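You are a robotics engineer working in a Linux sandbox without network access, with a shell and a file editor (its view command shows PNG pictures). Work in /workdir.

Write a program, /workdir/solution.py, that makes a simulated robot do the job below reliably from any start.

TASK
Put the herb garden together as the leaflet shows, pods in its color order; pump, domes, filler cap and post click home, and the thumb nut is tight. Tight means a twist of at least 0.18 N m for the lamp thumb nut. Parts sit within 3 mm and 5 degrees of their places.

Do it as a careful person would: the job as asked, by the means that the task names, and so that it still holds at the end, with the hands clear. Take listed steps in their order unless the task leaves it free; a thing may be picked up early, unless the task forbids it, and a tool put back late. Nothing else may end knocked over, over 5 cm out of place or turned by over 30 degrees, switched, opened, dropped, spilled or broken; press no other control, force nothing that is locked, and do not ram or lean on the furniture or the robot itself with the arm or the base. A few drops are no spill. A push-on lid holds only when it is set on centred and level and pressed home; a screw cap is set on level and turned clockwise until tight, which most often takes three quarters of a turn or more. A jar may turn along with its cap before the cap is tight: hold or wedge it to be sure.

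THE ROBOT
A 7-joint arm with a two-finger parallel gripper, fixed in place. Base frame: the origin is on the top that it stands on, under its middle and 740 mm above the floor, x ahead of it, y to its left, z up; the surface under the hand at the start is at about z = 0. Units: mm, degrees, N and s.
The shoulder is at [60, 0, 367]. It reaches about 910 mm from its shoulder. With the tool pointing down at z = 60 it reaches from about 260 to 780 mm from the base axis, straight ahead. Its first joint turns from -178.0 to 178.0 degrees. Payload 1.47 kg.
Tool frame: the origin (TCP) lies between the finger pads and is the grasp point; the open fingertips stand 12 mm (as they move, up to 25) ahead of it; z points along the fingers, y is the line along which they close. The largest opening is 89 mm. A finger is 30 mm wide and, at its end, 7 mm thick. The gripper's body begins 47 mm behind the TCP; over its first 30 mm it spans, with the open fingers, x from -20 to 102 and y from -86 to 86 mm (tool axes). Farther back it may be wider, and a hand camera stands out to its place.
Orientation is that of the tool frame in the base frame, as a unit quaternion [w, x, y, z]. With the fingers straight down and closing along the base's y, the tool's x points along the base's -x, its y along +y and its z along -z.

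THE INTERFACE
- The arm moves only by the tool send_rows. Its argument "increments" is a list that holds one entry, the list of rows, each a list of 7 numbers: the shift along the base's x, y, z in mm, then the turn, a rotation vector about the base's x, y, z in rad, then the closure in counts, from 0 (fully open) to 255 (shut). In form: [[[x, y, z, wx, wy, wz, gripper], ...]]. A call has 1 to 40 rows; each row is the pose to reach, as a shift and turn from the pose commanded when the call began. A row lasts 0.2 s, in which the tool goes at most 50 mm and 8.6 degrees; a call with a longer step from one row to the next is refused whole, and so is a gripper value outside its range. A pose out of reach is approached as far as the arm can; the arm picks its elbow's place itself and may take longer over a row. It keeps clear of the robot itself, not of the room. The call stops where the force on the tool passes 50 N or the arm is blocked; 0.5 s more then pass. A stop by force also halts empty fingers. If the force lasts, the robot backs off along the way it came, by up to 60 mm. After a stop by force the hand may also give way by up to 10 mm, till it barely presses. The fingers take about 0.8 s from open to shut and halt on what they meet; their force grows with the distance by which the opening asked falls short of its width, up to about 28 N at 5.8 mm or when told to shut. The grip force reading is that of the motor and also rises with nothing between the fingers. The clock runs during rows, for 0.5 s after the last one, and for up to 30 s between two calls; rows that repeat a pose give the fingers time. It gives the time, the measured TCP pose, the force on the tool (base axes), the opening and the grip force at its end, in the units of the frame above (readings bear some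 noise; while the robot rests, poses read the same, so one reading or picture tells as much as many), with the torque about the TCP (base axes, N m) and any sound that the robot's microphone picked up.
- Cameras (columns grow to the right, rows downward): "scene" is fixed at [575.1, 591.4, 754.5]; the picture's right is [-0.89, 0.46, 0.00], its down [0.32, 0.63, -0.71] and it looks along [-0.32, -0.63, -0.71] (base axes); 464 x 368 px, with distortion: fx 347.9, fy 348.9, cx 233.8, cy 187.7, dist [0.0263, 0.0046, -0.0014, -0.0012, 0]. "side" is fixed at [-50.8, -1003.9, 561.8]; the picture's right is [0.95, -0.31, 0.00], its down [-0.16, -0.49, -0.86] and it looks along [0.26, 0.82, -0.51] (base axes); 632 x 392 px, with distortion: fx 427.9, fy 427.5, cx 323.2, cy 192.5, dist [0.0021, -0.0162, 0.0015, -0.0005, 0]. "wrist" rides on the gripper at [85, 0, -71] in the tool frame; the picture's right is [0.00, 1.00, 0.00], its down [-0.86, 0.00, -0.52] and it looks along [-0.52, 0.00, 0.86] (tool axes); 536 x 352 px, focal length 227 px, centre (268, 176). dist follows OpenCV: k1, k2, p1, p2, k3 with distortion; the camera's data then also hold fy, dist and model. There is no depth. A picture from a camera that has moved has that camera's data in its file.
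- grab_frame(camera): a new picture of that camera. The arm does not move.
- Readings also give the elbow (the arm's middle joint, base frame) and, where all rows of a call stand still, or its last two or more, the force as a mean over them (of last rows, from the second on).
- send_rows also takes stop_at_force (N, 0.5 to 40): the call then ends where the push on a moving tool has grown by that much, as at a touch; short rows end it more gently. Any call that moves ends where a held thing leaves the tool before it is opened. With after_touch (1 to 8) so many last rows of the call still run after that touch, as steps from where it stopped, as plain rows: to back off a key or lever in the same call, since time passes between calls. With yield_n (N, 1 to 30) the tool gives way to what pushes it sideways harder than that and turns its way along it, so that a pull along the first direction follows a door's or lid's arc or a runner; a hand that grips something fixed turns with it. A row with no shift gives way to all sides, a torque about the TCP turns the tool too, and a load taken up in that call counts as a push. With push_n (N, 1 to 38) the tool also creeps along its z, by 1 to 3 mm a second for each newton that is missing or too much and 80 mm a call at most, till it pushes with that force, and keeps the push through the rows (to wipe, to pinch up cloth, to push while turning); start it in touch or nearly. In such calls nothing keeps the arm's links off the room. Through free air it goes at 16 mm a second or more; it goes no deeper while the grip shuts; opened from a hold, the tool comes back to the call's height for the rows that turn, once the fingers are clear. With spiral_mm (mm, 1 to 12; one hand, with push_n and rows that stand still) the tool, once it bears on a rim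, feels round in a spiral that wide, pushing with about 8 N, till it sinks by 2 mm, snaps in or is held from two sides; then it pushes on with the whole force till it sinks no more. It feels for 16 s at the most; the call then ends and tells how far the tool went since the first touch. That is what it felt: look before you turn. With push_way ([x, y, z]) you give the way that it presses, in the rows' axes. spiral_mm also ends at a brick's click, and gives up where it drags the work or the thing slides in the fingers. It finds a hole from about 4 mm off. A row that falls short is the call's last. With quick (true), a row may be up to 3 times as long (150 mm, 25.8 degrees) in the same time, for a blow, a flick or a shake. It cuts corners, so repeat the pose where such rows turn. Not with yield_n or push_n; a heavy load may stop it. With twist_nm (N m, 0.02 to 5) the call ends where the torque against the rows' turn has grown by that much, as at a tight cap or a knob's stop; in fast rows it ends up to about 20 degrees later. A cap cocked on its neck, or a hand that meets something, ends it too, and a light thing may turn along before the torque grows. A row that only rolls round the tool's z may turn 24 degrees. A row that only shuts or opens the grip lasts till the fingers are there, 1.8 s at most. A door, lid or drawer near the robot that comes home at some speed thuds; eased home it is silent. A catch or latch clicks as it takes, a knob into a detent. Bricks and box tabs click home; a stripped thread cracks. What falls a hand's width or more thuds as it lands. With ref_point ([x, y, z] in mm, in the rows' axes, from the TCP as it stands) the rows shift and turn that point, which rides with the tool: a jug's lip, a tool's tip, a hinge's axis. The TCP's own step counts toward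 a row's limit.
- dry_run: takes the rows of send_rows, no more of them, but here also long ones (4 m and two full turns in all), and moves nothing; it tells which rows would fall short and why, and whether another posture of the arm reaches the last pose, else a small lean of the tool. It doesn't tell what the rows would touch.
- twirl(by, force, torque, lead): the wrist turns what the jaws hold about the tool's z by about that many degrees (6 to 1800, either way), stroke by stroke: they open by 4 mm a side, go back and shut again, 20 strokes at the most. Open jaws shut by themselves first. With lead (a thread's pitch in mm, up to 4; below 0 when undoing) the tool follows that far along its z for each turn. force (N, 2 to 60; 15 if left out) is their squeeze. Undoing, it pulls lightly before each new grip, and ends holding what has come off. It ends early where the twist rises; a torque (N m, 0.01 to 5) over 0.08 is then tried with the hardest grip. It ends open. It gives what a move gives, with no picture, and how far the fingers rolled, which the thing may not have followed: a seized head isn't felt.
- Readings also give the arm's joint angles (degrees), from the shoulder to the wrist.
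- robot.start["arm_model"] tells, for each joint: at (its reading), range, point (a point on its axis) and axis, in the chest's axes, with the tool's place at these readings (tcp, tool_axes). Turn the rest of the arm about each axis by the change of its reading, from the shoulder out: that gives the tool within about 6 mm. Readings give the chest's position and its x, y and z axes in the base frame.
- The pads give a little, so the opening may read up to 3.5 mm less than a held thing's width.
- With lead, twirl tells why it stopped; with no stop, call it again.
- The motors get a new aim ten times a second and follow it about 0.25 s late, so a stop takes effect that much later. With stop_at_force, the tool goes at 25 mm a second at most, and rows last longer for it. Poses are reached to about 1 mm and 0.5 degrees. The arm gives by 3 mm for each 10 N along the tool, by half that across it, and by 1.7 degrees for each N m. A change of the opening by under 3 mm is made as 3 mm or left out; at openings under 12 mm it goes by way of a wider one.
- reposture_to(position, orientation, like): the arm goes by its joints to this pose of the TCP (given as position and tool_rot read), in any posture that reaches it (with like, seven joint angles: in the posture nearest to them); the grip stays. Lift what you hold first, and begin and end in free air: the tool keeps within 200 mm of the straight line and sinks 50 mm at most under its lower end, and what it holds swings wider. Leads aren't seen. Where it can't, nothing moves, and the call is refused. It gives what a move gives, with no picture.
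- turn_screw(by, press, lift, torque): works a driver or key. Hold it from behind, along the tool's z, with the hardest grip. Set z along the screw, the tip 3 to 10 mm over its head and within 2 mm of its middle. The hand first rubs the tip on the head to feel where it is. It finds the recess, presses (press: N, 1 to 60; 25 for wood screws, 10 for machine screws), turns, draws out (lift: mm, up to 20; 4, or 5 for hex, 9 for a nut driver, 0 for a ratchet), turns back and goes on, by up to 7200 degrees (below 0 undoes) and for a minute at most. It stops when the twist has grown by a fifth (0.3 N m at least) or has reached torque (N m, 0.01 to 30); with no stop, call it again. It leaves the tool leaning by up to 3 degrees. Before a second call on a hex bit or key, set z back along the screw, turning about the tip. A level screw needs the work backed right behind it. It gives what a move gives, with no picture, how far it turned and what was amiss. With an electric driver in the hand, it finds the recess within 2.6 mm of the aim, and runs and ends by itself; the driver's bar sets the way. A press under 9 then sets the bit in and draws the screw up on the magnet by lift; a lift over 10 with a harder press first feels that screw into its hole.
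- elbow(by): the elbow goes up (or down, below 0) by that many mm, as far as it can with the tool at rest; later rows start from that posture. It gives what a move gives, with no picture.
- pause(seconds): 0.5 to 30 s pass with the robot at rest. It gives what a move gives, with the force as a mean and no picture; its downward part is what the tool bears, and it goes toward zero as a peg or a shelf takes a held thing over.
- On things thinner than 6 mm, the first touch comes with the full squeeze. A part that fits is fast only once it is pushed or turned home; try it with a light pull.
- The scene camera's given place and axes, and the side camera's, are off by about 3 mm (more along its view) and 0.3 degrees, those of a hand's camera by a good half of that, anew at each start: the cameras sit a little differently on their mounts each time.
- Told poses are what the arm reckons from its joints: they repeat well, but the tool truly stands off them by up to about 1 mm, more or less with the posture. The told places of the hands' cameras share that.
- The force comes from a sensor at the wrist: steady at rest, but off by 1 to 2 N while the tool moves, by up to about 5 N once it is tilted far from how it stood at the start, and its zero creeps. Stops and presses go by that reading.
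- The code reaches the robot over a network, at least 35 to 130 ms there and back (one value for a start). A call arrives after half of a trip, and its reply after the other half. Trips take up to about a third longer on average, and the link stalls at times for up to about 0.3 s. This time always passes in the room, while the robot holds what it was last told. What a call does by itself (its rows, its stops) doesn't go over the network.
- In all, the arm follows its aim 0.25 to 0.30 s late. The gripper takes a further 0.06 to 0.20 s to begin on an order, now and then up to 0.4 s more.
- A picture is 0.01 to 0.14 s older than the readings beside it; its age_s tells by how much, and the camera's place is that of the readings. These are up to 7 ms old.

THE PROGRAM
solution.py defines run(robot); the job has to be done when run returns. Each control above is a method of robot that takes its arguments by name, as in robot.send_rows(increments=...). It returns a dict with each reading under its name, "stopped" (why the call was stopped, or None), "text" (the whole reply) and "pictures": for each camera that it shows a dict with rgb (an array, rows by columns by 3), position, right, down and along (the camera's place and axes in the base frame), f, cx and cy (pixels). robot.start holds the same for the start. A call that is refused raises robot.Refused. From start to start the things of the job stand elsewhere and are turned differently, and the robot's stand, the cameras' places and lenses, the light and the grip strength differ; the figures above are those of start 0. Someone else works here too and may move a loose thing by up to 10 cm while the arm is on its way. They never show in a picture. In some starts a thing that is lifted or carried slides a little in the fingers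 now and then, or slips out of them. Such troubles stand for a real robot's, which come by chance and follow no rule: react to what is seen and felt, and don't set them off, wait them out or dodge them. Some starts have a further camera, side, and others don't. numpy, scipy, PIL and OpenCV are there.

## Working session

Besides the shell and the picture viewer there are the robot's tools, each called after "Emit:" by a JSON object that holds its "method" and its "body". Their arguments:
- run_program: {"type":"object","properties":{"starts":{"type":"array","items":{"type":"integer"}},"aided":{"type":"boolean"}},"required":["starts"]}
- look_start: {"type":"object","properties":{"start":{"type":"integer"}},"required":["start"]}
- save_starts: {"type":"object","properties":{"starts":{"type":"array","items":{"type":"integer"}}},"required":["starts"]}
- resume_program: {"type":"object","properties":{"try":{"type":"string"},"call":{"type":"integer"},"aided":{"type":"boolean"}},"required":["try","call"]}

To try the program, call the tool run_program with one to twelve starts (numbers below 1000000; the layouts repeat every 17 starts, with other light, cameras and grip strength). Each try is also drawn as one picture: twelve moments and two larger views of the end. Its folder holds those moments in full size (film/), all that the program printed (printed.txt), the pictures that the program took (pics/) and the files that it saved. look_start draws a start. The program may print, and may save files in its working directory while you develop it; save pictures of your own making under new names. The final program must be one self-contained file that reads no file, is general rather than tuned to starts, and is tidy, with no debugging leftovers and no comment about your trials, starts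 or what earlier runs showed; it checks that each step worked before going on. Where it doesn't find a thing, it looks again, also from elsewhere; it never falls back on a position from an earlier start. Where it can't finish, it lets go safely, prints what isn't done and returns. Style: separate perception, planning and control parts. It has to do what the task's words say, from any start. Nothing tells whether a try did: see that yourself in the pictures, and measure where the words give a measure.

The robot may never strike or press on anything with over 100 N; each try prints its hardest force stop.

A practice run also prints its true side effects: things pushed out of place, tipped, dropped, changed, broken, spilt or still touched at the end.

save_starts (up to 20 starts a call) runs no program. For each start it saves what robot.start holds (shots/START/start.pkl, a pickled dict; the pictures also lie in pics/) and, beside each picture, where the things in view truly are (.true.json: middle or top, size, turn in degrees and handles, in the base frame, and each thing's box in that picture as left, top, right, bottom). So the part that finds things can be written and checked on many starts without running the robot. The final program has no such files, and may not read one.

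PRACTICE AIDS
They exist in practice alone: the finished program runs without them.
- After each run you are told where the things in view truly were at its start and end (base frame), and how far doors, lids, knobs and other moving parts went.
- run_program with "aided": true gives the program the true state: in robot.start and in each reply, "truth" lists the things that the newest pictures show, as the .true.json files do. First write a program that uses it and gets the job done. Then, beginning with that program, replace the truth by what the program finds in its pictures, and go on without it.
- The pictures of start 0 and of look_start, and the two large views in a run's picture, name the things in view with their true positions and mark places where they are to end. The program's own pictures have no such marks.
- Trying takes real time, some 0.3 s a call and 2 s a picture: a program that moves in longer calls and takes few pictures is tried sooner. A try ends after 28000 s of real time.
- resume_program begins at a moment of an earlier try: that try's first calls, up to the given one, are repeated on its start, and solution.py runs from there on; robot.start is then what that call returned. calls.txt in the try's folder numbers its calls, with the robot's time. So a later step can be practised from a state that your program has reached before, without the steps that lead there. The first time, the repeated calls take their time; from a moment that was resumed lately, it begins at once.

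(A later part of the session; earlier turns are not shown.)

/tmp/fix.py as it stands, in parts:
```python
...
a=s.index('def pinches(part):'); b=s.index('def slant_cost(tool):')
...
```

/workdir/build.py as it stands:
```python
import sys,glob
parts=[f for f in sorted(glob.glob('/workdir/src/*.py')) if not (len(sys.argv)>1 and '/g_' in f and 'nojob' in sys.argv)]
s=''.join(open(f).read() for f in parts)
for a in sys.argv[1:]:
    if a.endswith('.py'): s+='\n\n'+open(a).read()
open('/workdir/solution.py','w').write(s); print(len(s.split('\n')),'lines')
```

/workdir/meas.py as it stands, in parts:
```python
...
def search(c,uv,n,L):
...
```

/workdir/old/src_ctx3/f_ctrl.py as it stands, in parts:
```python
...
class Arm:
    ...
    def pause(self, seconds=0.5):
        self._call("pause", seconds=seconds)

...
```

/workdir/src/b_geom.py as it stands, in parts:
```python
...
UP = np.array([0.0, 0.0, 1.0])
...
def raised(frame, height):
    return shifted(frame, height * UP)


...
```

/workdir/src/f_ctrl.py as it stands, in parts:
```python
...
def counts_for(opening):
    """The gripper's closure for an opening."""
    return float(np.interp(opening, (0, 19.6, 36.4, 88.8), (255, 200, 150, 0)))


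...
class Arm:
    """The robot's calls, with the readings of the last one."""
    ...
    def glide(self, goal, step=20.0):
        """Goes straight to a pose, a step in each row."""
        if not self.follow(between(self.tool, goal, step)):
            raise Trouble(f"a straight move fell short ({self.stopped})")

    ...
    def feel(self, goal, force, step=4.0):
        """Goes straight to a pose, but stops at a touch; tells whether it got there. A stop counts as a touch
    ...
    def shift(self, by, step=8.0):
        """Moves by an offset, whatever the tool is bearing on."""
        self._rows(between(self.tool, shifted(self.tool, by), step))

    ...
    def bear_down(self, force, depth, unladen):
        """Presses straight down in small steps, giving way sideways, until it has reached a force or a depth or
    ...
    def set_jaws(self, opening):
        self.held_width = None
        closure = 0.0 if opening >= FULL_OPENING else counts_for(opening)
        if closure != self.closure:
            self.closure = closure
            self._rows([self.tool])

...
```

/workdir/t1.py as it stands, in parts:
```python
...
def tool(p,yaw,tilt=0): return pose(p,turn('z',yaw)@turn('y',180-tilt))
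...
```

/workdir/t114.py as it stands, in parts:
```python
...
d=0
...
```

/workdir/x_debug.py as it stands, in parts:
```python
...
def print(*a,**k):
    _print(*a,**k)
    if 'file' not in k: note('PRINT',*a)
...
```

View /workdir/v/s.png

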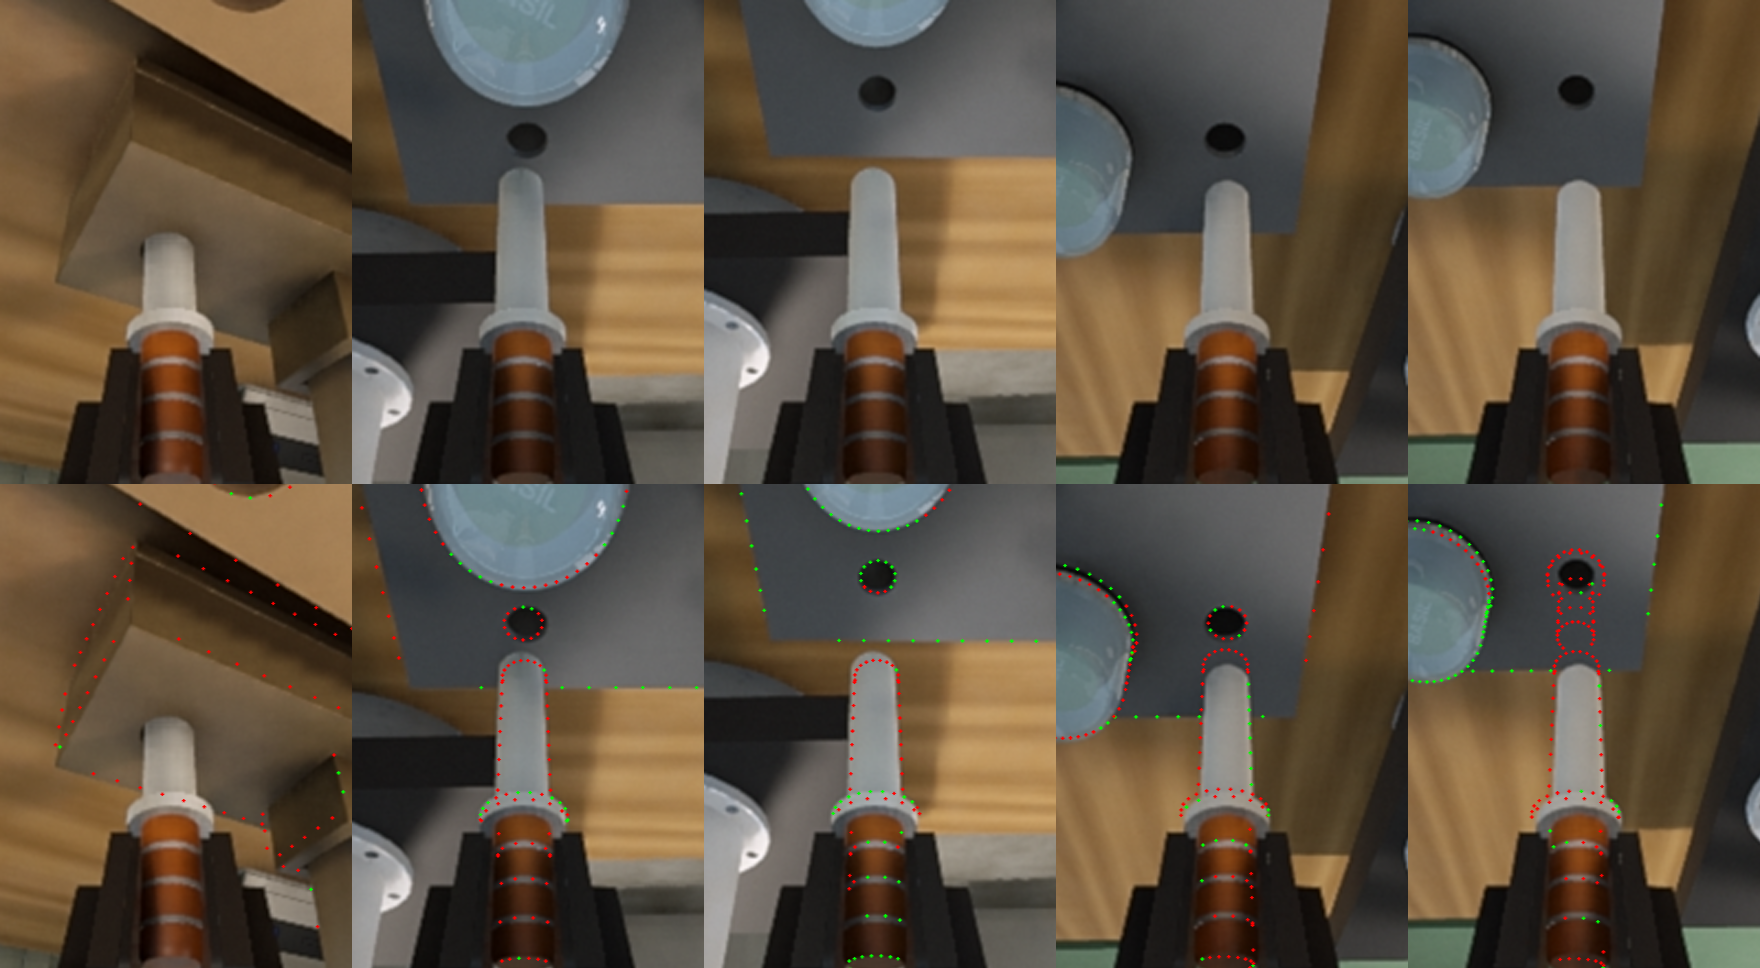

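Emit:
{"method": "run_program", "body": {"starts": [254,255,256,257,258,259,260,264]}}

```text
start 254: the program ran to its end; ended at 1450 s after 782 calls; force stops 0; side effects: none; picture: runs/056_start254/film.png
truly, at the start (base frame, mm): herb garden tank middle [280.0, -97.0, 44.0], turned -93.0 degrees; planting deck middle [237.0, 165.0, 18.0], turned -2.0 degrees; grow basket middle [123.0, -164.0, 29.0], turned 65.0 degrees; basil seed pod middle [474.0, -420.0, 32.0], turned 49.0 degrees; grow basket middle [200.0, -455.0, 29.0], turned -43.0 degrees; chive seed pod middle [447.0, -478.0, 32.0], turned -72.0 degrees; grow basket middle [146.0, -258.0, 29.0], turned -8.0 degrees; dill seed pod middle [424.0, -606.0, 32.0], turned -90.0 degrees; grow basket middle [265.0, -632.0, 29.0], turned 120.0 degrees; thyme seed pod middle [134.0, -539.0, 32.0], turned 25.0 degrees; water gauge middle [397.0, -397.0, 57.0], turned -95.0 degrees; grow lamp middle [438.0, -96.0, 12.0], turned -91.0 degrees; water pump middle [224.0, -368.0, 20.0], turned -143.0 degrees; grow dome middle [375.0, 354.0, 19.0], turned -126.0 degrees; grow dome middle [178.0, 330.0, 19.0], turned -114.0 degrees; grow dome middle [233.0, 405.0, 19.0], turned 93.0 degrees
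truly, at the end (base frame, mm): herb garden tank middle [279.0, -97.0, 44.0], turned -94.0 degrees; planting deck middle [262.0, -97.0, 97.0], turned -94.0 degrees; grow basket middle [278.0, -207.0, 79.0], turned 91.0 degrees; basil seed pod middle [292.0, 9.0, 86.0], turned 75.0 degrees; grow basket middle [292.0, 10.0, 79.0], turned 12.0 degrees; chive seed pod middle [285.0, -61.0, 86.0], turned -61.0 degrees; grow basket middle [287.0, -62.0, 79.0], turned 94.0 degrees; dill seed pod middle [281.0, -134.0, 86.0], turned 70.0 degrees; grow basket middle [282.0, -134.0, 79.0], turned -64.0 degrees; thyme seed pod middle [277.0, -207.0, 86.0], turned 37.0 degrees; water gauge middle [234.0, 12.0, 81.0], turned -58.0 degrees; grow lamp middle [310.0, -99.0, 232.0], turned -94.0 degrees; water pump middle [258.0, -96.0, 31.0], turned -94.0 degrees; grow dome middle [287.0, -62.0, 114.0], turned 143.0 degrees; grow dome middle [282.0, -134.0, 114.0], turned 122.0 degrees; grow dome middle [292.0, 10.0, 114.0], turned 27.0 degrees
basket 3: the jaws shut to 0 mm instead of 40 mm
The herb garden is put together.

start 255: the program ran to its end; ended at 1435 s after 746 calls; force stops 0; side effects: none; picture: runs/056_start255/film.png
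truly, at the start (base frame, mm): herb garden tank middle [250.0, -92.0, 44.0], turned -84.0 degrees; planting deck middle [315.0, 165.0, 18.0], turned 0.0 degrees; grow basket middle [-5.0, -373.0, 29.0], turned -31.0 degrees; basil seed pod middle [396.0, -467.0, 32.0], turned 131.0 degrees; grow basket middle [165.0, -299.0, 29.0], turned -177.0 degrees; chive seed pod middle [558.0, -347.0, 32.0], turned -111.0 degrees; grow basket middle [130.0, -492.0, 29.0], turned -76.0 degrees; dill seed pod middle [62.0, -473.0, 32.0], turned 69.0 degrees; grow basket middle [222.0, -417.0, 29.0], turned 53.0 degrees; thyme seed pod middle [137.0, -604.0, 32.0], turned 112.0 degrees; water gauge middle [397.0, -383.0, 57.0], turned -94.0 degrees; grow lamp middle [438.0, -95.0, 12.0], turned -95.0 degrees; water pump middle [101.0, -229.0, 20.0], turned -152.0 degrees; grow dome middle [203.0, 290.0, 19.0], turned -69.0 degrees; grow dome middle [314.0, 334.0, 19.0], turned -168.0 degrees; grow dome middle [435.0, 313.0, 19.0], turned 102.0 degrees
truly, at the end (base frame, mm): herb garden tank middle [250.0, -91.0, 44.0], turned -84.0 degrees; planting deck middle [234.0, -93.0, 97.0], turned -84.0 degrees; grow basket middle [253.0, -54.0, 79.0], turned 63.0 degrees; basil seed pod middle [246.0, 19.0, 86.0], turned 170.0 degrees; grow basket middle [267.0, -199.0, 79.0], turned 160.0 degrees; chive seed pod middle [254.0, -54.0, 86.0], turned -47.0 degrees; grow basket middle [260.0, -127.0, 79.0], turned -25.0 degrees; dill seed pod middle [261.0, -127.0, 86.0], turned 137.0 degrees; grow basket middle [246.0, 18.0, 79.0], turned 112.0 degrees; thyme seed pod middle [267.0, -199.0, 86.0], turned -57.0 degrees; water gauge middle [189.0, 11.0, 81.0], turned -30.0 degrees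; grow lamp middle [282.0, -88.0, 232.0], turned -86.0 degrees; water pump middle [229.0, -94.0, 31.0], turned -85.0 degrees; grow dome middle [260.0, -127.0, 114.0], turned -169.0 degrees; grow dome middle [246.0, 18.0, 114.0], turned 138.0 degrees; grow dome middle [253.0, -54.0, 114.0], turned 18.0 degrees
The herb garden is put together.

start 256: the program ran to its end; ended at 1181 s after 668 calls; force stops 0; side effects: none; picture: runs/056_start256/film.png
truly, at the start (base frame, mm): herb garden tank middle [413.0, -7.0, 44.0], turned -44.0 degrees; planting deck middle [256.0, 214.0, 18.0], turned 50.0 degrees; grow basket middle [494.0, -366.0, 29.0], turned -99.0 degrees; basil seed pod middle [853.0, -187.0, 32.0], turned 165.0 degrees; grow basket middle [282.0, -138.0, 29.0], turned -11.0 degrees; chive seed pod middle [422.0, -195.0, 32.0], turned 116.0 degrees; grow basket middle [605.0, -245.0, 29.0], turned -54.0 degrees; dill seed pod middle [805.0, -253.0, 32.0], turned -149.0 degrees; grow basket middle [750.0, -435.0, 29.0], turned 48.0 degrees; thyme seed pod middle [779.0, 4.0, 32.0], turned -132.0 degrees; water gauge middle [721.0, -157.0, 57.0], turned -50.0 degrees; grow lamp middle [535.0, 97.0, 12.0], turned -45.0 degrees; water pump middle [641.0, -388.0, 20.0], turned 134.0 degrees; grow dome middle [103.0, 401.0, 19.0], turned 59.0 degrees; grow dome middle [93.0, 258.0, 19.0], turned 173.0 degrees; grow dome middle [153.0, 320.0, 19.0], turned -41.0 degrees
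truly, at the end (base frame, mm): herb garden tank middle [413.0, -7.0, 44.0], turned -44.0 degrees; planting deck middle [402.0, -19.0, 97.0], turned -44.0 degrees; grow basket middle [340.0, 73.0, 79.0], turned 32.0 degrees; basil seed pod middle [341.0, 73.0, 86.0], turned 33.0 degrees; grow basket middle [444.0, -27.0, 79.0], turned 125.0 degrees; chive seed pod middle [393.0, 22.0, 86.0], turned -3.0 degrees; grow basket middle [393.0, 22.0, 79.0], turned 6.0 degrees; dill seed pod middle [445.0, -27.0, 86.0], turned -44.0 degrees; grow basket middle [497.0, -78.0, 79.0], turned -26.0 degrees; thyme seed pod middle [495.0, -77.0, 86.0], turned -176.0 degrees; water gauge middle [301.0, 31.0, 81.0], turned 69.0 degrees; grow lamp middle [435.0, 17.0, 232.0], turned -44.0 degrees; water pump middle [398.0, -22.0, 31.0], turned 136.0 degrees; grow dome middle [340.0, 73.0, 114.0], turned 133.0 degrees; grow dome middle [497.0, -78.0, 114.0], turned 38.0 degrees; grow dome middle [444.0, -27.0, 114.0], turned -94.0 degrees
basket 1: the jaws shut to 0 mm instead of 40 mm
The herb garden is put together.

start 257: the program ran to its end; ended at 1622 s after 902 calls; force stops 0; side effects: none; picture: runs/056_start257/film.png
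truly, at the start (base frame, mm): herb garden tank middle [281.0, -306.0, 44.0], turned -82.0 degrees; planting deck middle [311.0, -39.0, 18.0], turned -7.0 degrees; grow basket middle [202.0, -528.0, 29.0], turned -91.0 degrees; basil seed pod middle [181.0, -681.0, 32.0], turned 87.0 degrees; grow basket middle [-2.0, -498.0, 29.0], turned -29.0 degrees; chive seed pod middle [103.0, -359.0, 32.0], turned 18.0 degrees; grow basket middle [113.0, -608.0, 29.0], turned 131.0 degrees; dill seed pod middle [444.0, -656.0, 32.0], turned 105.0 degrees; grow basket middle [215.0, -608.0, 29.0], turned 4.0 degrees; thyme seed pod middle [500.0, -628.0, 32.0], turned -170.0 degrees; water gauge middle [425.0, -583.0, 57.0], turned -97.0 degrees; grow lamp middle [446.0, -310.0, 12.0], turned -90.0 degrees; water pump middle [254.0, -782.0, 20.0], turned 100.0 degrees; grow dome middle [346.0, 228.0, 19.0], turned 1.0 degrees; grow dome middle [222.0, 102.0, 19.0], turned -114.0 degrees; grow dome middle [349.0, 119.0, 19.0], turned -117.0 degrees
truly, at the end (base frame, mm): herb garden tank middle [282.0, -306.0, 44.0], turned -82.0 degrees; planting deck middle [266.0, -308.0, 97.0], turned -82.0 degrees; grow basket middle [284.0, -270.0, 79.0], turned -83.0 degrees; basil seed pod middle [273.0, -200.0, 86.0], turned 98.0 degrees; grow basket middle [274.0, -199.0, 79.0], turned 77.0 degrees; chive seed pod middle [283.0, -271.0, 86.0], turned -34.0 degrees; grow basket middle [293.0, -341.0, 79.0], turned 3.0 degrees; dill seed pod middle [293.0, -341.0, 86.0], turned -157.0 degrees; grow basket middle [302.0, -413.0, 79.0], turned -80.0 degrees; thyme seed pod middle [301.0, -413.0, 86.0], turned -179.0 degrees; water gauge middle [218.0, -206.0, 81.0], turned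 -28.0 degrees; grow lamp middle [313.0, -301.0, 232.0], turned -83.0 degrees; water pump middle [261.0, -308.0, 31.0], turned -82.0 degrees; grow dome middle [284.0, -270.0, 114.0], turned -126.0 degrees; grow dome middle [302.0, -413.0, 114.0], turned 113.0 degrees; grow dome middle [293.0, -341.0, 114.0], turned 145.0 degrees
basket 1: the jaws shut to 0 mm instead of 40 mm
filler cap: the part has left the fingers
filler cap: the part is not where it was
filler cap: the part has left the fingers
filler cap: the part is not where it was
The herb garden is put together.

start 258: the program ran to its end; ended at 1386 s after 751 calls; force stops 0; side effects: none; picture: runs/056_start258/film.png
truly, at the start (base frame, mm): herb garden tank middle [332.0, 56.0, 44.0], turned -37.0 degrees; planting deck middle [188.0, 275.0, 18.0], turned 45.0 degrees; grow basket middle [581.0, -232.0, 29.0], turned 34.0 degrees; basil seed pod middle [698.0, -325.0, 32.0], turned -178.0 degrees; grow basket middle [696.0, 4.0, 29.0], turned 169.0 degrees; chive seed pod middle [402.0, -298.0, 32.0], turned 78.0 degrees; grow basket middle [261.0, -330.0, 29.0], turned 53.0 degrees; dill seed pod middle [467.0, -267.0, 32.0], turned 151.0 degrees; grow basket middle [753.0, -158.0, 29.0], turned 14.0 degrees; thyme seed pod middle [801.0, -13.0, 32.0], turned 168.0 degrees; water gauge middle [644.0, -64.0, 57.0], turned -42.0 degrees; grow lamp middle [464.0, 167.0, 12.0], turned -45.0 degrees; water pump middle [552.0, -450.0, 20.0], turned -135.0 degrees; grow dome middle [115.0, 505.0, 19.0], turned 85.0 degrees; grow dome middle [65.0, 378.0, 19.0], turned 180.0 degrees; grow dome middle [342.0, 517.0, 19.0], turned 130.0 degrees
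truly, at the end (base frame, mm): herb garden tank middle [332.0, 56.0, 44.0], turned -37.0 degrees; planting deck middle [322.0, 42.0, 97.0], turned -37.0 degrees; grow basket middle [307.0, 82.0, 79.0], turned -76.0 degrees; basil seed pod middle [251.0, 126.0, 86.0], turned 25.0 degrees; grow basket middle [365.0, 38.0, 79.0], turned -102.0 degrees; chive seed pod middle [307.0, 82.0, 86.0], turned -162.0 degrees; grow basket middle [249.0, 125.0, 79.0], turned 152.0 degrees; dill seed pod middle [365.0, 38.0, 86.0], turned 39.0 degrees; grow basket middle [422.0, -4.0, 79.0], turned 173.0 degrees; thyme seed pod middle [422.0, -4.0, 86.0], turned 56.0 degrees; water gauge middle [214.0, 79.0, 81.0], turned 49.0 degrees; grow lamp middle [351.0, 81.0, 232.0], turned -37.0 degrees; water pump middle [319.0, 39.0, 31.0], turned 143.0 degrees; grow dome middle [307.0, 82.0, 114.0], turned 107.0 degrees; grow dome middle [365.0, 38.0, 114.0], turned 144.0 degrees; grow dome middle [249.0, 125.0, 114.0], turned 128.0 degrees
dome 3: the part has left the fingers
The herb garden is put together.

start 259: the program ran to its end; ended at 1364 s after 752 calls; force stops 0; side effects: none; picture: runs/056_start259/film.png
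truly, at the start (base frame, mm): herb garden tank middle [281.0, -114.0, 44.0], turned -88.0 degrees; planting deck middle [294.0, 159.0, 18.0], turned 3.0 degrees; grow basket middle [214.0, -333.0, 29.0], turned 58.0 degrees; basil seed pod middle [449.0, -270.0, 32.0], turned 34.0 degrees; grow basket middle [28.0, -324.0, 29.0], turned 169.0 degrees; chive seed pod middle [177.0, -511.0, 32.0], turned 105.0 degrees; grow basket middle [224.0, -437.0, 29.0], turned -83.0 degrees; dill seed pod middle [98.0, -556.0, 32.0], turned -90.0 degrees; grow basket middle [352.0, -660.0, 29.0], turned 106.0 degrees; thyme seed pod middle [90.0, -168.0, 32.0], turned 133.0 degrees; water gauge middle [406.0, -418.0, 57.0], turned -94.0 degrees; grow lamp middle [443.0, -98.0, 12.0], turned -90.0 degrees; water pump middle [495.0, -582.0, 20.0], turned 138.0 degrees; grow dome middle [67.0, 291.0, 19.0], turned -62.0 degrees; grow dome middle [167.0, 319.0, 19.0], turned 6.0 degrees; grow dome middle [559.0, 229.0, 19.0], turned -129.0 degrees
truly, at the end (base frame, mm): herb garden tank middle [280.0, -113.0, 44.0], turned -88.0 degrees; planting deck middle [264.0, -114.0, 97.0], turned -88.0 degrees; grow basket middle [286.0, -78.0, 79.0], turned 107.0 degrees; basil seed pod middle [283.0, -6.0, 86.0], turned -11.0 degrees; grow basket middle [288.0, -150.0, 79.0], turned -23.0 degrees; chive seed pod middle [284.0, -78.0, 86.0], turned -168.0 degrees; grow basket middle [283.0, -5.0, 79.0], turned -8.0 degrees; dill seed pod middle [287.0, -151.0, 86.0], turned 17.0 degrees; grow basket middle [290.0, -222.0, 79.0], turned -26.0 degrees; thyme seed pod middle [290.0, -222.0, 86.0], turned -180.0 degrees; water gauge middle [225.0, -8.0, 81.0], turned -34.0 degrees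; grow lamp middle [312.0, -112.0, 232.0], turned -89.0 degrees; water pump middle [259.0, -114.0, 31.0], turned 92.0 degrees; grow dome middle [288.0, -150.0, 114.0], turned 165.0 degrees; grow dome middle [286.0, -78.0, 114.0], turned -112.0 degrees; grow dome middle [290.0, -222.0, 114.0], turned 173.0 degrees
The herb garden is put together.

start 260: the program ran to its end; ended at 1758 s after 980 calls; force stops 0; side effects: none; picture: runs/056_start260/film.png
truly, at the start (base frame, mm): herb garden tank middle [390.0, -10.0, 44.0], turned -53.0 degrees; planting deck middle [247.0, 198.0, 18.0], turned 45.0 degrees; grow basket middle [577.0, -480.0, 29.0], turned -89.0 degrees; basil seed pod middle [688.0, -387.0, 32.0], turned -153.0 degrees; grow basket middle [544.0, -322.0, 29.0], turned 144.0 degrees; chive seed pod middle [848.0, -75.0, 32.0], turned 7.0 degrees; grow basket middle [481.0, -377.0, 29.0], turned 79.0 degrees; dill seed pod middle [579.0, -238.0, 32.0], turned 128.0 degrees; grow basket middle [825.0, -186.0, 29.0], turned 96.0 degrees; thyme seed pod middle [387.0, -247.0, 32.0], turned 11.0 degrees; water gauge middle [727.0, -146.0, 57.0], turned -59.0 degrees; grow lamp middle [536.0, 89.0, 12.0], turned -45.0 degrees; water pump middle [284.0, -172.0, 20.0], turned 100.0 degrees; grow dome middle [80.0, 248.0, 19.0], turned -67.0 degrees; grow dome middle [86.0, 367.0, 19.0], turned 81.0 degrees; grow dome middle [169.0, 306.0, 19.0], turned -56.0 degrees
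truly, at the end (base frame, mm): herb garden tank middle [390.0, -10.0, 44.0], turned -53.0 degrees; planting deck middle [466.0, -411.0, 18.0], turned 127.0 degrees; grow basket middle [428.0, -397.0, 29.0], turned 78.0 degrees; basil seed pod middle [517.0, -509.0, 36.0], turned -44.0 degrees; grow basket middle [474.0, -450.0, 29.0], turned -38.0 degrees; chive seed pod middle [474.0, -451.0, 36.0], turned 35.0 degrees; grow basket middle [517.0, -508.0, 29.0], turned -98.0 degrees; dill seed pod middle [426.0, -398.0, 36.0], turned 78.0 degrees; grow basket middle [384.0, -337.0, 29.0], turned -11.0 degrees; thyme seed pod middle [383.0, -337.0, 36.0], turned 45.0 degrees; water gauge middle [572.0, -477.0, 48.0], turned -176.0 degrees; grow lamp middle [536.0, 89.0, 12.0], turned -45.0 degrees; water pump middle [373.0, -23.0, 31.0], turned -53.0 degrees; grow dome middle [384.0, -337.0, 64.0], turned -17.0 degrees; grow dome middle [474.0, -450.0, 64.0], turned 0.0 degrees; grow dome middle [428.0, -397.0, 64.0], turned -1.0 degrees
deck: the part has left the fingers
deck: the fingers met something on their way to the part
basket 2: the part has left the fingers
purple pod: the part has left the fingers
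dome 4: the part has left the fingers
filler cap: the part does not click and stands 1.0 mm above its seat
filler cap: the fingers met something on their way to the part
filler cap: the garden is not where it was
filler cap: the garden is not where it was
filler cap: the part meets something on its way down
filler cap: the part cannot be set down in this grip
filler cap: the fingers met something on their way to the part
filler cap: the part meets something on its way down
filler cap: the part cannot be set down in this grip
filler cap: the part has left the fingers
filler cap: the part meets something on its way down
filler cap: the part cannot be set down in this grip
Not done: filler cap, post, lamp, thumb nut.

start 264: the program ran to its end; ended at 1449 s after 807 calls; force stops 0; side effects: none; picture: runs/056_start264/film.png
truly, at the start (base frame, mm): herb garden tank middle [48.0, -289.0, 44.0], turned 4.0 degrees; planting deck middle [302.0, -2.0, 18.0], turned -5.0 degrees; grow basket middle [5.0, -504.0, 29.0], turned -121.0 degrees; basil seed pod middle [170.0, -444.0, 32.0], turned -77.0 degrees; grow basket middle [126.0, -785.0, 29.0], turned 33.0 degrees; chive seed pod middle [396.0, -613.0, 32.0], turned 77.0 degrees; grow basket middle [319.0, -283.0, 29.0], turned -124.0 degrees; dill seed pod middle [276.0, -379.0, 32.0], turned 143.0 degrees; grow basket middle [149.0, -510.0, 29.0], turned -84.0 degrees; thyme seed pod middle [459.0, -621.0, 32.0], turned -5.0 degrees; water gauge middle [428.0, -517.0, 57.0], turned -96.0 degrees; grow lamp middle [443.0, -269.0, 12.0], turned -92.0 degrees; water pump middle [18.0, -620.0, 20.0], turned -67.0 degrees; grow dome middle [471.0, 167.0, 19.0], turned 56.0 degrees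; grow dome middle [311.0, -179.0, 19.0], turned -29.0 degrees; grow dome middle [385.0, 121.0, 19.0], turned 93.0 degrees
truly, at the end (base frame, mm): herb garden tank middle [48.0, -289.0, 44.0], turned 4.0 degrees; planting deck middle [49.0, -305.0, 97.0], turned 4.0 degrees; grow basket middle [11.0, -286.0, 79.0], turned -87.0 degrees; basil seed pod middle [-60.0, -288.0, 86.0], turned -173.0 degrees; grow basket middle [156.0, -275.0, 79.0], turned -40.0 degrees; chive seed pod middle [12.0, -286.0, 86.0], turned -70.0 degrees; grow basket middle [-59.0, -289.0, 79.0], turned -161.0 degrees; dill seed pod middle [84.0, -280.0, 86.0], turned -77.0 degrees; grow basket middle [84.0, -281.0, 79.0], turned -155.0 degrees; thyme seed pod middle [157.0, -275.0, 86.0], turned -125.0 degrees; water gauge middle [-56.0, -348.0, 81.0], turned -80.0 degrees; grow lamp middle [45.0, -257.0, 232.0], turned 3.0 degrees; water pump middle [49.0, -310.0, 31.0], turned -176.0 degrees; grow dome middle [-59.0, -289.0, 114.0], turned -92.0 degrees; grow dome middle [156.0, -275.0, 114.0], turned -161.0 degrees; grow dome middle [84.0, -281.0, 114.0], turned -180.0 degrees
dome 3: the part does not click and stands 7.7 mm above its seat
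post: the part is not where it was
The herb garden is put together.
```

```bash
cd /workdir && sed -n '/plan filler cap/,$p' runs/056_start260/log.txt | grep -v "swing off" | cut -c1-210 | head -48
```

```text
[1014 1289] plan filler cap ('2.0 tilt 22 at', [768.0, -334.0], '', 'lean 0')
[1025 1297]   sight pic 131 filler cap m0.44 s0.52 n85 d [-0.1  0.1] 0.0
[1031 1300]   feel True off [ 0.7 -0.7  1. ] z39.6 F[ 0.  0. -0.] w48.3 
[1033 1302]   grasp z39.0 F[-0.  0. -0.] w31.8 
[1045 1314]   slide [ 0.1 -0.4  0. ] [-0.6  0.3 -0. ] s0.70 n120
[1045 1316]   garden pic 134 True s0.58 n459 tank [-0.5 -0.3] -0.3 base [-0.3  0.1]
[1050 1320]   feel True off [-0.1  0.2 -0.3] z135.3 F[0. 0. 0.] w31.8 
[1054 1328]   feel False off [ 0.1 -0.3  4.5] z124.1 F[-0.  1.  2.] w31.8 : the force on the
[1061 1348]   bear 22.0 k4.1 moved [ 0.4  0.3 -0.2] [[-1,1,6],[-3,1,9],[-3,1,14],[-4,2,19],[-5,2,22],[-3,2,21],[-4,2,23],[-1,1,4]]
[1062 1349]    reply snap None w 40.9 
[1064 1352]   garden pic 135 True s0.55 n379 tank [-0.1 -0.1] -0.0 base [-0.1 -0.1]
[1064 1352]   sight pic 135 filler cap m0.91 s0.52 n70 d [0.5 0.5] 0.0
[1064 1352]  press filler cap
[1073 1361]   feel False off [0.4 0.1 5.9] z132.8 F[0. 0. 1.] w0.0 : the force on the
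[1084 1394]   bear 40.0 k4.1 moved [-0.3  0.3  0.1] [[-2,1,6],[-2,1,8],[-3,0,12],[-4,1,16],[-4,2,19],[-5,2,23],[-7,3,28],[-6,2,29],[-6,3,33],[-8,3,38],[-7,2,37],[-6,2,38],[-7,3,41],[0,0,0]]
[1085 1396]   top 1.0 False
[1085 1396] PRINT filler cap: the part does not click and stands 1.0 mm above its seat
[1094 1401]   feel True off [ 0.2 -0.4 -1. ] z118.7 F[0. 0. 0.] w48.3 
[1096 1405]   grasp z120.3 F[-0. -0.  0.] w31.5 
[1105 1439]   slide [0.9 0.1 0.3] [ 2.5 -1.4  0. ] s0.58 n103
[1110 1449]   feel True off [0.6 0.1 0.3] z55.6 F[ 0.  0. -1.] w31.5 
[1114 1453]   feel False off [ 1.2 -0.2 14.1] z41.4 F[-0.  0.  1.] w31.5 : the force on the
[1126 1463]   garden pic 140 False s0.17 n1030 tank [ 0. -0.] 0.0 base [ 0. -0.]
[1126 1471]   find_again tank False [0. 0. 0.]
[1126 1471]  look_for filler cap [ 435. -300.   12.]
[1147 1491]    cand pic 143 3 views filler cap m0.80 s0.37 [ 435. -301.   12.] lean 0
[1147 1491]    cand pic 143 3 views filler cap m0.84 s0.26 [ 434. -299.   15.] lean 57
[1147 1491]    cand pic 143 3 views filler cap m0.83 s0.26 [ 437. -301.   15.] lean 57
[1164 1508]    cand pic 146 6 views filler cap m0.72 s0.27 [ 435. -301.   12.] lean 0
[1164 1508]    cand pic 146 6 views filler cap m0.62 s0.34 [ 436. -299.   23.] lean 130
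[1164 1508]  looked; lack []
[1164 1508] plan filler cap ('0.0 tilt 0 at', [435.0, -301.0], '', 'lean 0')
[1174 1515]   sight pic 147 filler cap m0.96 s0.41 n88 d [-0.9  2.6] 0.0
[1181 1522]   feel False off [ 0.1 -0.4 24.9] z60.0 F[0. 0. 1.] w48.3 : the force on the
[1181 1522] PRINT filler cap: the fingers met something on their way to the part
[1185 1526]  look_for filler cap [ 434.5 -298.1   12. ]
[1196 1541]    cand pic 150 3 views filler cap m0.78 s0.36 [ 433. -302.   12.] lean 0
[1196 1541]    cand pic 150 3 views filler cap m0.81 s0.33 [ 429. -302.   15.] lean 57
[1196 1541]    cand pic 150 3 views filler cap m0.79 s0.32 [ 429. -302.   15.] lean 57
[1214 1556]    cand pic 153 6 views filler cap m0.71 s0.26 [ 433. -302.   12.] lean 0
[1214 1556]    cand pic 153 6 views filler cap m0.71 s0.25 [ 433. -302.   12.] lean 0
[1214 1556]  looked; lack []
[1214 1557] plan filler cap ('0.0 tilt 0 at', [433.0, -302.0], '', 'lean 0')
[1225 1564]   sight pic 154 filler cap m0.89 s0.37 n88 d [2.7 1.3] 0.0
[1230 1567]   feel True off [ 0.4 -0.5  1. ] z36.1 F[-1.  1.  4.] w48.6 
[1233 1570]   grasp z38.1 F[ 0.  0. 10.] w31.8 
[1235 1574]    reply pop None w 31.8 
[1238 1578]   slide [ 0.  -0.2 -5.6] [ 7.6 -5.8  0. ] s0.39 n22
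```

View /workdir/runs/056_start260/film.png

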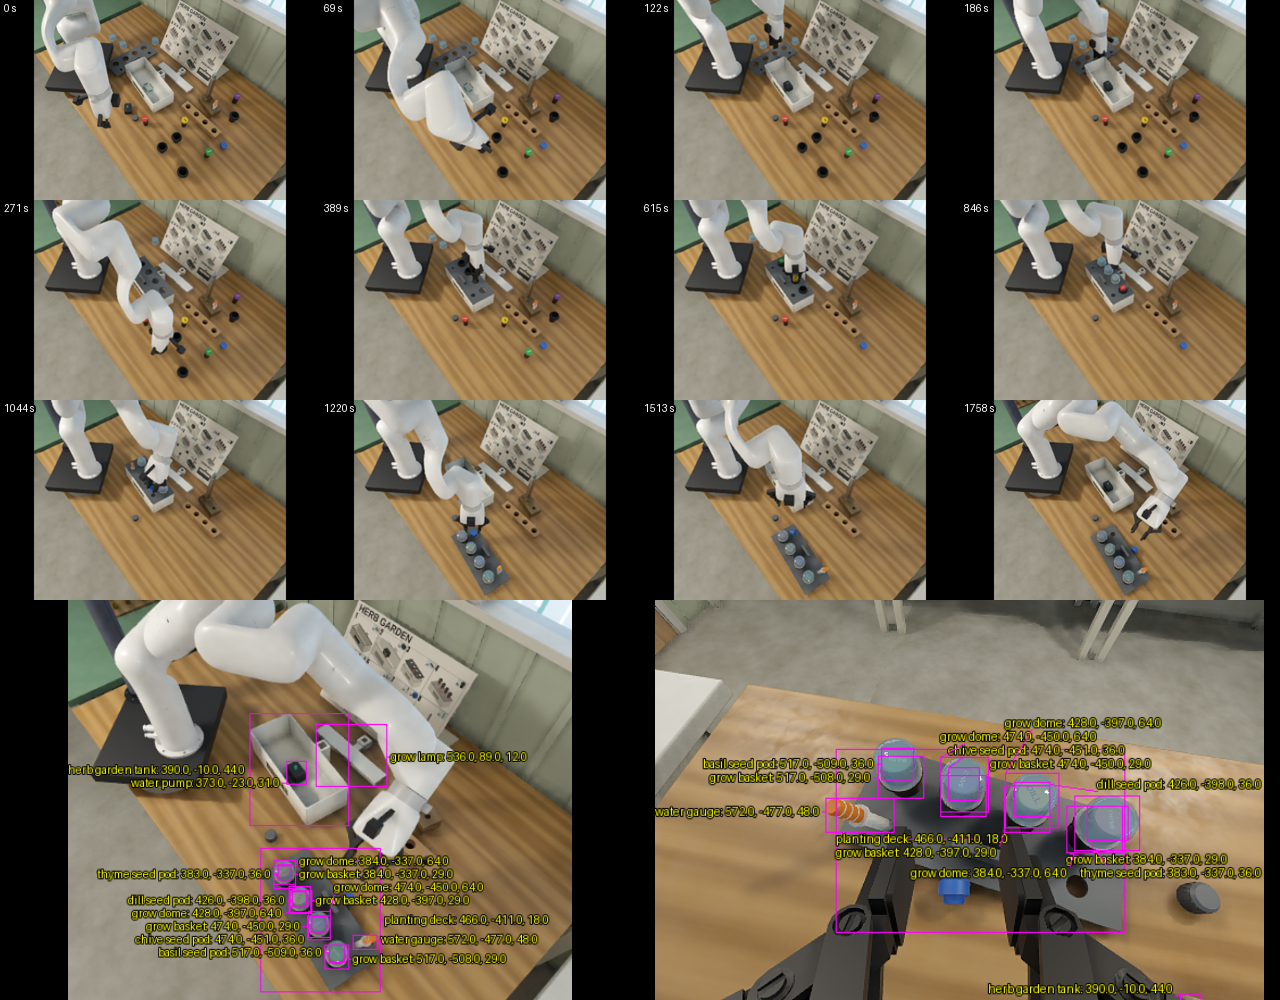

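```bash
cd /workdir && cat > t131.py <<'E'
import glob,re,collections
tops=collections.defaultdict(list); late=[]; sounds=collections.Counter()
for f in sorted(glob.glob('runs/0[345]*/log.txt')):
    if int(f[5:8])<34: continue
    L=open(f).read().split('\n'); cur=None; pr=False
    for i,l in enumerate(L):
        m=re.search(r'\] plan (\D+?)( \d)? [(N]',l)
        if m: cur=m.group(1)
        m=re.search(r'reply (.*?) (None|stopped)',l)
        if m and m.group(1)!='None':
            sounds[cur,m.group(1)]+=1
            nxt=[x for x in L[i+1:i+4] if 'reply' not in x]
            if 'snap' in m.group(1) and nxt and 'bear' not in nxt[0]: late.append((cur,nxt[0][12:].split()[0]))
        m=re.search(r'  top (\S+) (\w+)',l)
        if m and cur!='thumb nut':
            fe=[x for x in L[max(i-5,0):i] if ' feel ' in x]; h0=float(re.search(r'(-?[\d.]+) *\] z',fe[-1]).group(1))-5 if fe else 99
            tops[cur,m.group(2)].append((round(h0,1),float(m.group(1))) if m.group(2)=='True' else (f[5:-8],round(h0,1),float(m.group(1))))
import numpy as np
for k,v in sorted(tops.items()):
    if k[1]=='True': a=np.array(v); print(k,len(v),'touch',np.percentile(a[:,0],(0,10,50,90,100)).round(1),'after',np.percentile(a[:,1],(0,10,50,90,100)).round(1))
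    else: print(k,v)
print(collections.Counter(late)); print(sounds)
E
python3 t131.py
```

```text
('dome', 'False') [('035_start68', 8.1, 8.1), ('038_start85', 5.8, 5.8), ('045_start221', 1.4, 1.7), ('045_start221', 1.7, 1.5), ('050_start238', 1.8, 1.8), ('050_start238', 1.8, 1.9), ('050_start238', 2.0, 2.1), ('050_start238', 1.8, 2.2), ('050_start238', 2.1, 1.9), ('050_start238', 2.2, 2.1), ('050_start238', 1.8, 1.8), ('050_start238', 1.9, 1.8), ('050_start238', 2.1, 2.1), ('056_start264', 7.7, 7.7)]
('dome', 'True') 362 touch [-0.1  1.1  1.4  1.8  2.1] after [-1.2 -0.1  0.2  0.6  1.4]
('filler cap', 'False') [('056_start260', 0.9, 1.0)]
('filler cap', 'True') 34 touch [-0.4  0.5  0.8  1.2  1.3] after [-1.6 -0.7 -0.4 -0.1  0.3]
('post', 'True') 52 touch [0.5 1.2 1.5 2.  2.2] after [-0.6  0.   0.3  0.8  0.9]
('pump', 'True') 29 touch [0.6 1.4 1.6 2.  2.1] after [-0.1  0.2  0.5  0.8  0.8]
Counter({('pump', 'feel'): 6, ('dome', 'feel'): 1, ('filler cap', 'garden'): 1})
Counter({('dome', 'snap'): 372, ('pump', 'snap'): 103, ('post', 'snap'): 98, ('filler cap', 'snap'): 93, (None, 'thud'): 2, ('dome', 'thud'): 2, ('lamp', 'thud'): 1, ('deck', 'thud'): 1, ('filler cap', 'thud'): 1, ('filler cap', 'pop'): 1})
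```

```bash
cd /workdir && sed -n 1,3p runs/056_start260/calls.txt | cut -c1-300; grep -n -E " (106[0-9]|105[0-9])[. ]" runs/056_start260/calls.txt | head -20 | cut -c1-160; sed -n '/plan dome 1/,/plan dome 2/p' runs/056_start259/log.txt | grep -v "swing off" | cut -c1-150; cat x_deck.py
```

```text
1 1.2 s send_rows
2 2.5 s reposture_to
3 2.6 s grab_frame
646:646 1050.6 s send_rows
647:647 1051.4 s send_rows
648:648 1053.3 s send_rows
649:649 1054.4 s send_rows
650:650 1055.2 s send_rows
651:651 1056.0 s send_rows
652:652 1056.7 s send_rows
653:653 1057.5 s send_rows
654:654 1058.3 s send_rows
655:655 1059.0 s send_rows
656:656 1059.8 s send_rows
657:657 1060.8 s send_rows
658:658 1061.7 s send_rows
659:659 1063.5 s send_rows
660:660 1063.5 s grab_frame
661:661 1066.7 s reposture_to
662:662 1067.8 s send_rows
663:663 1069.2 s send_rows
[ 542  715] plan dome 1 ('1.6 tilt 12 at', [353.0, 301.0], '', 'lean 0')
[ 572  731]   sight pic 69 dome m0.56 s0.62 n91 d [-0.2  0.8] 0.0
[ 577  733]   feel True off [-0.3 -0.1  0.2] z28.9 F[0. 0. 0.] w63.3 
[ 581  736]   grasp z28.0 F[ 0. -0.  0.] w44.8 
[ 586  744]   slide [ 0.2 -0.3  0.1] [ 0.  -0.8  0. ] s0.69 n108
[ 586  746]   garden pic 72 True s0.47 n898 tank [0.4 0.1] -0.2 base [0.5 0.1]
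[ 593  753]   feel True off [ 0.1 -0.  -0.2] z149.6 F[ 0. -0.  0.] w45.6 
[ 600  765]   feel False off [ 0.1 -0.   5.5] z125.3 F[ 0. -0.  1.] w45.6 : the force on the
[ 610  796]   bear 8.0 k11.2 moved [ 0.1 -0.1 -0.9] [[0,0,3],[0,0,3],[0,0,3],[-1,-1,6],[-1,1,6],[0,0,6],[0,0,6],[-1,-1,6],[0,0,6],[0,0,6],[-1,0,7],[0,
[ 613  801]   garden pic 73 True s0.47 n475 tank [0.5 0.2] -0.0 base [0.5 0.2]
[ 613  801]   sight pic 73 dome m0.88 s0.57 n67 d [0.6 0.2] 0.0
[ 613  801]  press dome 1
[ 623  813]   feel False off [0.6 0.2 6.8] z161.4 F[-0.  0.  0.] w0.0 : the force on the
[ 635  842]    reply snap None w 0.0 
[ 636  844]   bear 40.0 k12.5 moved [-0.3 -0.6 -1.5] [[0,0,2],[1,-1,3],[-1,0,6],[0,0,6],[-1,-1,9],[-1,0,8],[-1,-1,10],[0,-1,10],[-1,0,13],[-1,0,13],[-
[ 637  846]   top 0.3 True
[ 637  865] plan dome 2 ('1.5 tilt 12 at', [166.0, 319.0], '', 'lean 0')
_ls=leaflet_steps
def leaflet_steps(tank,order):
    s=_ls(tank,order); return s
_lay=Job.lay_in; _ONCE=[1]
def _lay_in(self,step,goal):
    if _ONCE:
        _ONCE.pop(); t=self.scene.built[0].pose; d=t[:3,0]*(9.0 if t[0,0]>0 or t[1,0]>0 else -9.0)
        for th in self.scene.built: th.pose=shifted(th.pose,d)
        goal=shifted(goal,d); note('FAULT',d)
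    return _lay(self,step,goal)
Job.lay_in=_lay_in
_sv2=Job.survey
def _survey2(self): _sv2(self); del self.steps[3:]
Job.survey=_survey2
```

```bash
cd /workdir && grep -n -E " (60[89]|61[0-3])[. ]" runs/056_start259/calls.txt | cut -c1-60; cat > x_pull.py <<'E'
def run(robot):
    arm=Arm(robot); T0=arm.tool; arm.closure=counts_for(arm.opening); print('start',arm.tool[2,3],arm.opening)
    def F(tag):
        a=arm.force.copy(); out=[]
        for s in (0.5,1,1):
            r=robot.pause(seconds=s); out.append((r['force'][2],r.get('mean force')))
        print(tag,'z%.1f'%arm.tool[2,3],a,out,arm.sounds)
    def pull(T):
        for _ in range(2):
            F('open'); arm.set_jaws(42); arm.shift(10*UP,3); F('lifted'); arm.feel(raised(T,-3),3,2); arm.set_jaws(56); arm.glide(T,5)
    arm.set_jaws(56); pull(T0)
    arm.glide(raised(T0,60),10); arm.set_jaws(0); u=arm.force; arm.feel(raised(T0,20),5,3); arm.bear_down(40,6,u); print(arm.sounds)
    arm.glide(raised(T0,60),10); arm.set_jaws(60); arm.feel(raised(T0,-1.2),5); pull(raised(T0,-1.2))
E
python3 build.py x_pull.py
```

```text
350:350 608.1 s send_rows
351:351 609.0 s send_rows
352:352 609.8 s send_rows
353:353 610.9 s send_rows
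354:354 612.7 s send_rows
355:355 612.8 s grab_frame
2996 lines
```

Emit:
{"method": "resume_program", "body": {"try": "056_start259", "call": 353}}

```text
start 259: the program ran to its end; ended at 718 s after 75 calls; force stops 0; side effects: none; picture: runs/057_start259/film.png
truly, at the start (base frame, mm): herb garden tank middle [281.0, -114.0, 44.0], turned -88.0 degrees; planting deck middle [294.0, 159.0, 18.0], turned 3.0 degrees; grow basket middle [214.0, -333.0, 29.0], turned 58.0 degrees; basil seed pod middle [449.0, -270.0, 32.0], turned 34.0 degrees; grow basket middle [28.0, -324.0, 29.0], turned 169.0 degrees; chive seed pod middle [177.0, -511.0, 32.0], turned 105.0 degrees; grow basket middle [224.0, -437.0, 29.0], turned -83.0 degrees; dill seed pod middle [98.0, -556.0, 32.0], turned -90.0 degrees; grow basket middle [352.0, -660.0, 29.0], turned 106.0 degrees; thyme seed pod middle [90.0, -168.0, 32.0], turned 133.0 degrees; water gauge middle [406.0, -418.0, 57.0], turned -94.0 degrees; grow lamp middle [443.0, -98.0, 12.0], turned -90.0 degrees; water pump middle [495.0, -582.0, 20.0], turned 138.0 degrees; grow dome middle [67.0, 291.0, 19.0], turned -62.0 degrees; grow dome middle [167.0, 319.0, 19.0], turned 6.0 degrees; grow dome middle [559.0, 229.0, 19.0], turned -129.0 degrees
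truly, at the end (base frame, mm): herb garden tank middle [280.0, -113.0, 44.0], turned -88.0 degrees; planting deck middle [265.0, -114.0, 97.0], turned -88.0 degrees; grow basket middle [287.0, -78.0, 79.0], turned 105.0 degrees; basil seed pod middle [284.0, -6.0, 86.0], turned -14.0 degrees; grow basket middle [288.0, -150.0, 79.0], turned -23.0 degrees; chive seed pod middle [287.0, -78.0, 86.0], turned -178.0 degrees; grow basket middle [284.0, -5.0, 79.0], turned -9.0 degrees; dill seed pod middle [288.0, -151.0, 86.0], turned 17.0 degrees; grow basket middle [291.0, -222.0, 79.0], turned -26.0 degrees; thyme seed pod middle [291.0, -222.0, 86.0], turned -180.0 degrees; water gauge middle [406.0, -418.0, 57.0], turned -94.0 degrees; grow lamp middle [443.0, -98.0, 12.0], turned -90.0 degrees; water pump middle [259.0, -114.0, 31.0], turned 92.0 degrees; grow dome middle [67.0, 291.0, 19.0], turned -62.0 degrees; grow dome middle [167.0, 319.0, 19.0], turned 6.0 degrees; grow dome middle [559.0, 229.0, 19.0], turned -129.0 degrees
start 124.3 54.9
open z124.3 [ 0.3 -0.4  0.2] [(0.4, [0.23, -0.21, 0.32]), (0.3, [0.23, -0.21, 0.35]), (0.5, [0.22, -0.22, 0.34])] []
lifted z134.5 [-0.2 -0.2  0.1] [(0.2, [-0.22, -0.29, 0.24]), (0.3, [-0.23, -0.3, 0.24]), (0.4, [-0.22, -0.29, 0.25])] []
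open z124.2 [ 0.5 -0.7  0.6] [(0.6, [0.39, -0.56, 0.46]), (0.5, [0.39, -0.57, 0.46]), (0.5, [0.38, -0.55, 0.47])] []
lifted z134.0 [0.2 0.2 0.1] [(0.1, [0.22, -0.07, 0.17]), (0.2, [0.22, -0.06, 0.18]), (0.1, [0.22, -0.08, 0.18])] []
['snap']
open z123.2 [ 0.1 -0.4  0.4] [(0.4, [0.14, -0.31, 0.45]), (0.4, [0.13, -0.29, 0.45]), (0.4, [0.12, -0.29, 0.44])] ['snap']
lifted z132.4 [ 0.4 -0.2  0.1] [(0.0, [0.34, -0.13, -0.04]), (-0.1, [0.29, -0.12, -0.15]), (-0.1, [0.32, -0.11, -0.12])] ['snap']
open z123.0 [-0.2 -0.1  0.1] [(0.3, [-0.19, -0.23, 0.25]), (0.3, [-0.19, -0.22, 0.22]), (0.3, [-0.21, -0.21, 0.24])] ['snap']
lifted z133.4 [-0.1 -0.2 -0.1] [(-0.1, [-0.05, -0.32, -0.21]), (-0.3, [-0.04, -0.33, -0.22]), (-0.1, [-0.07, -0.32, -0.22])] ['snap']
```

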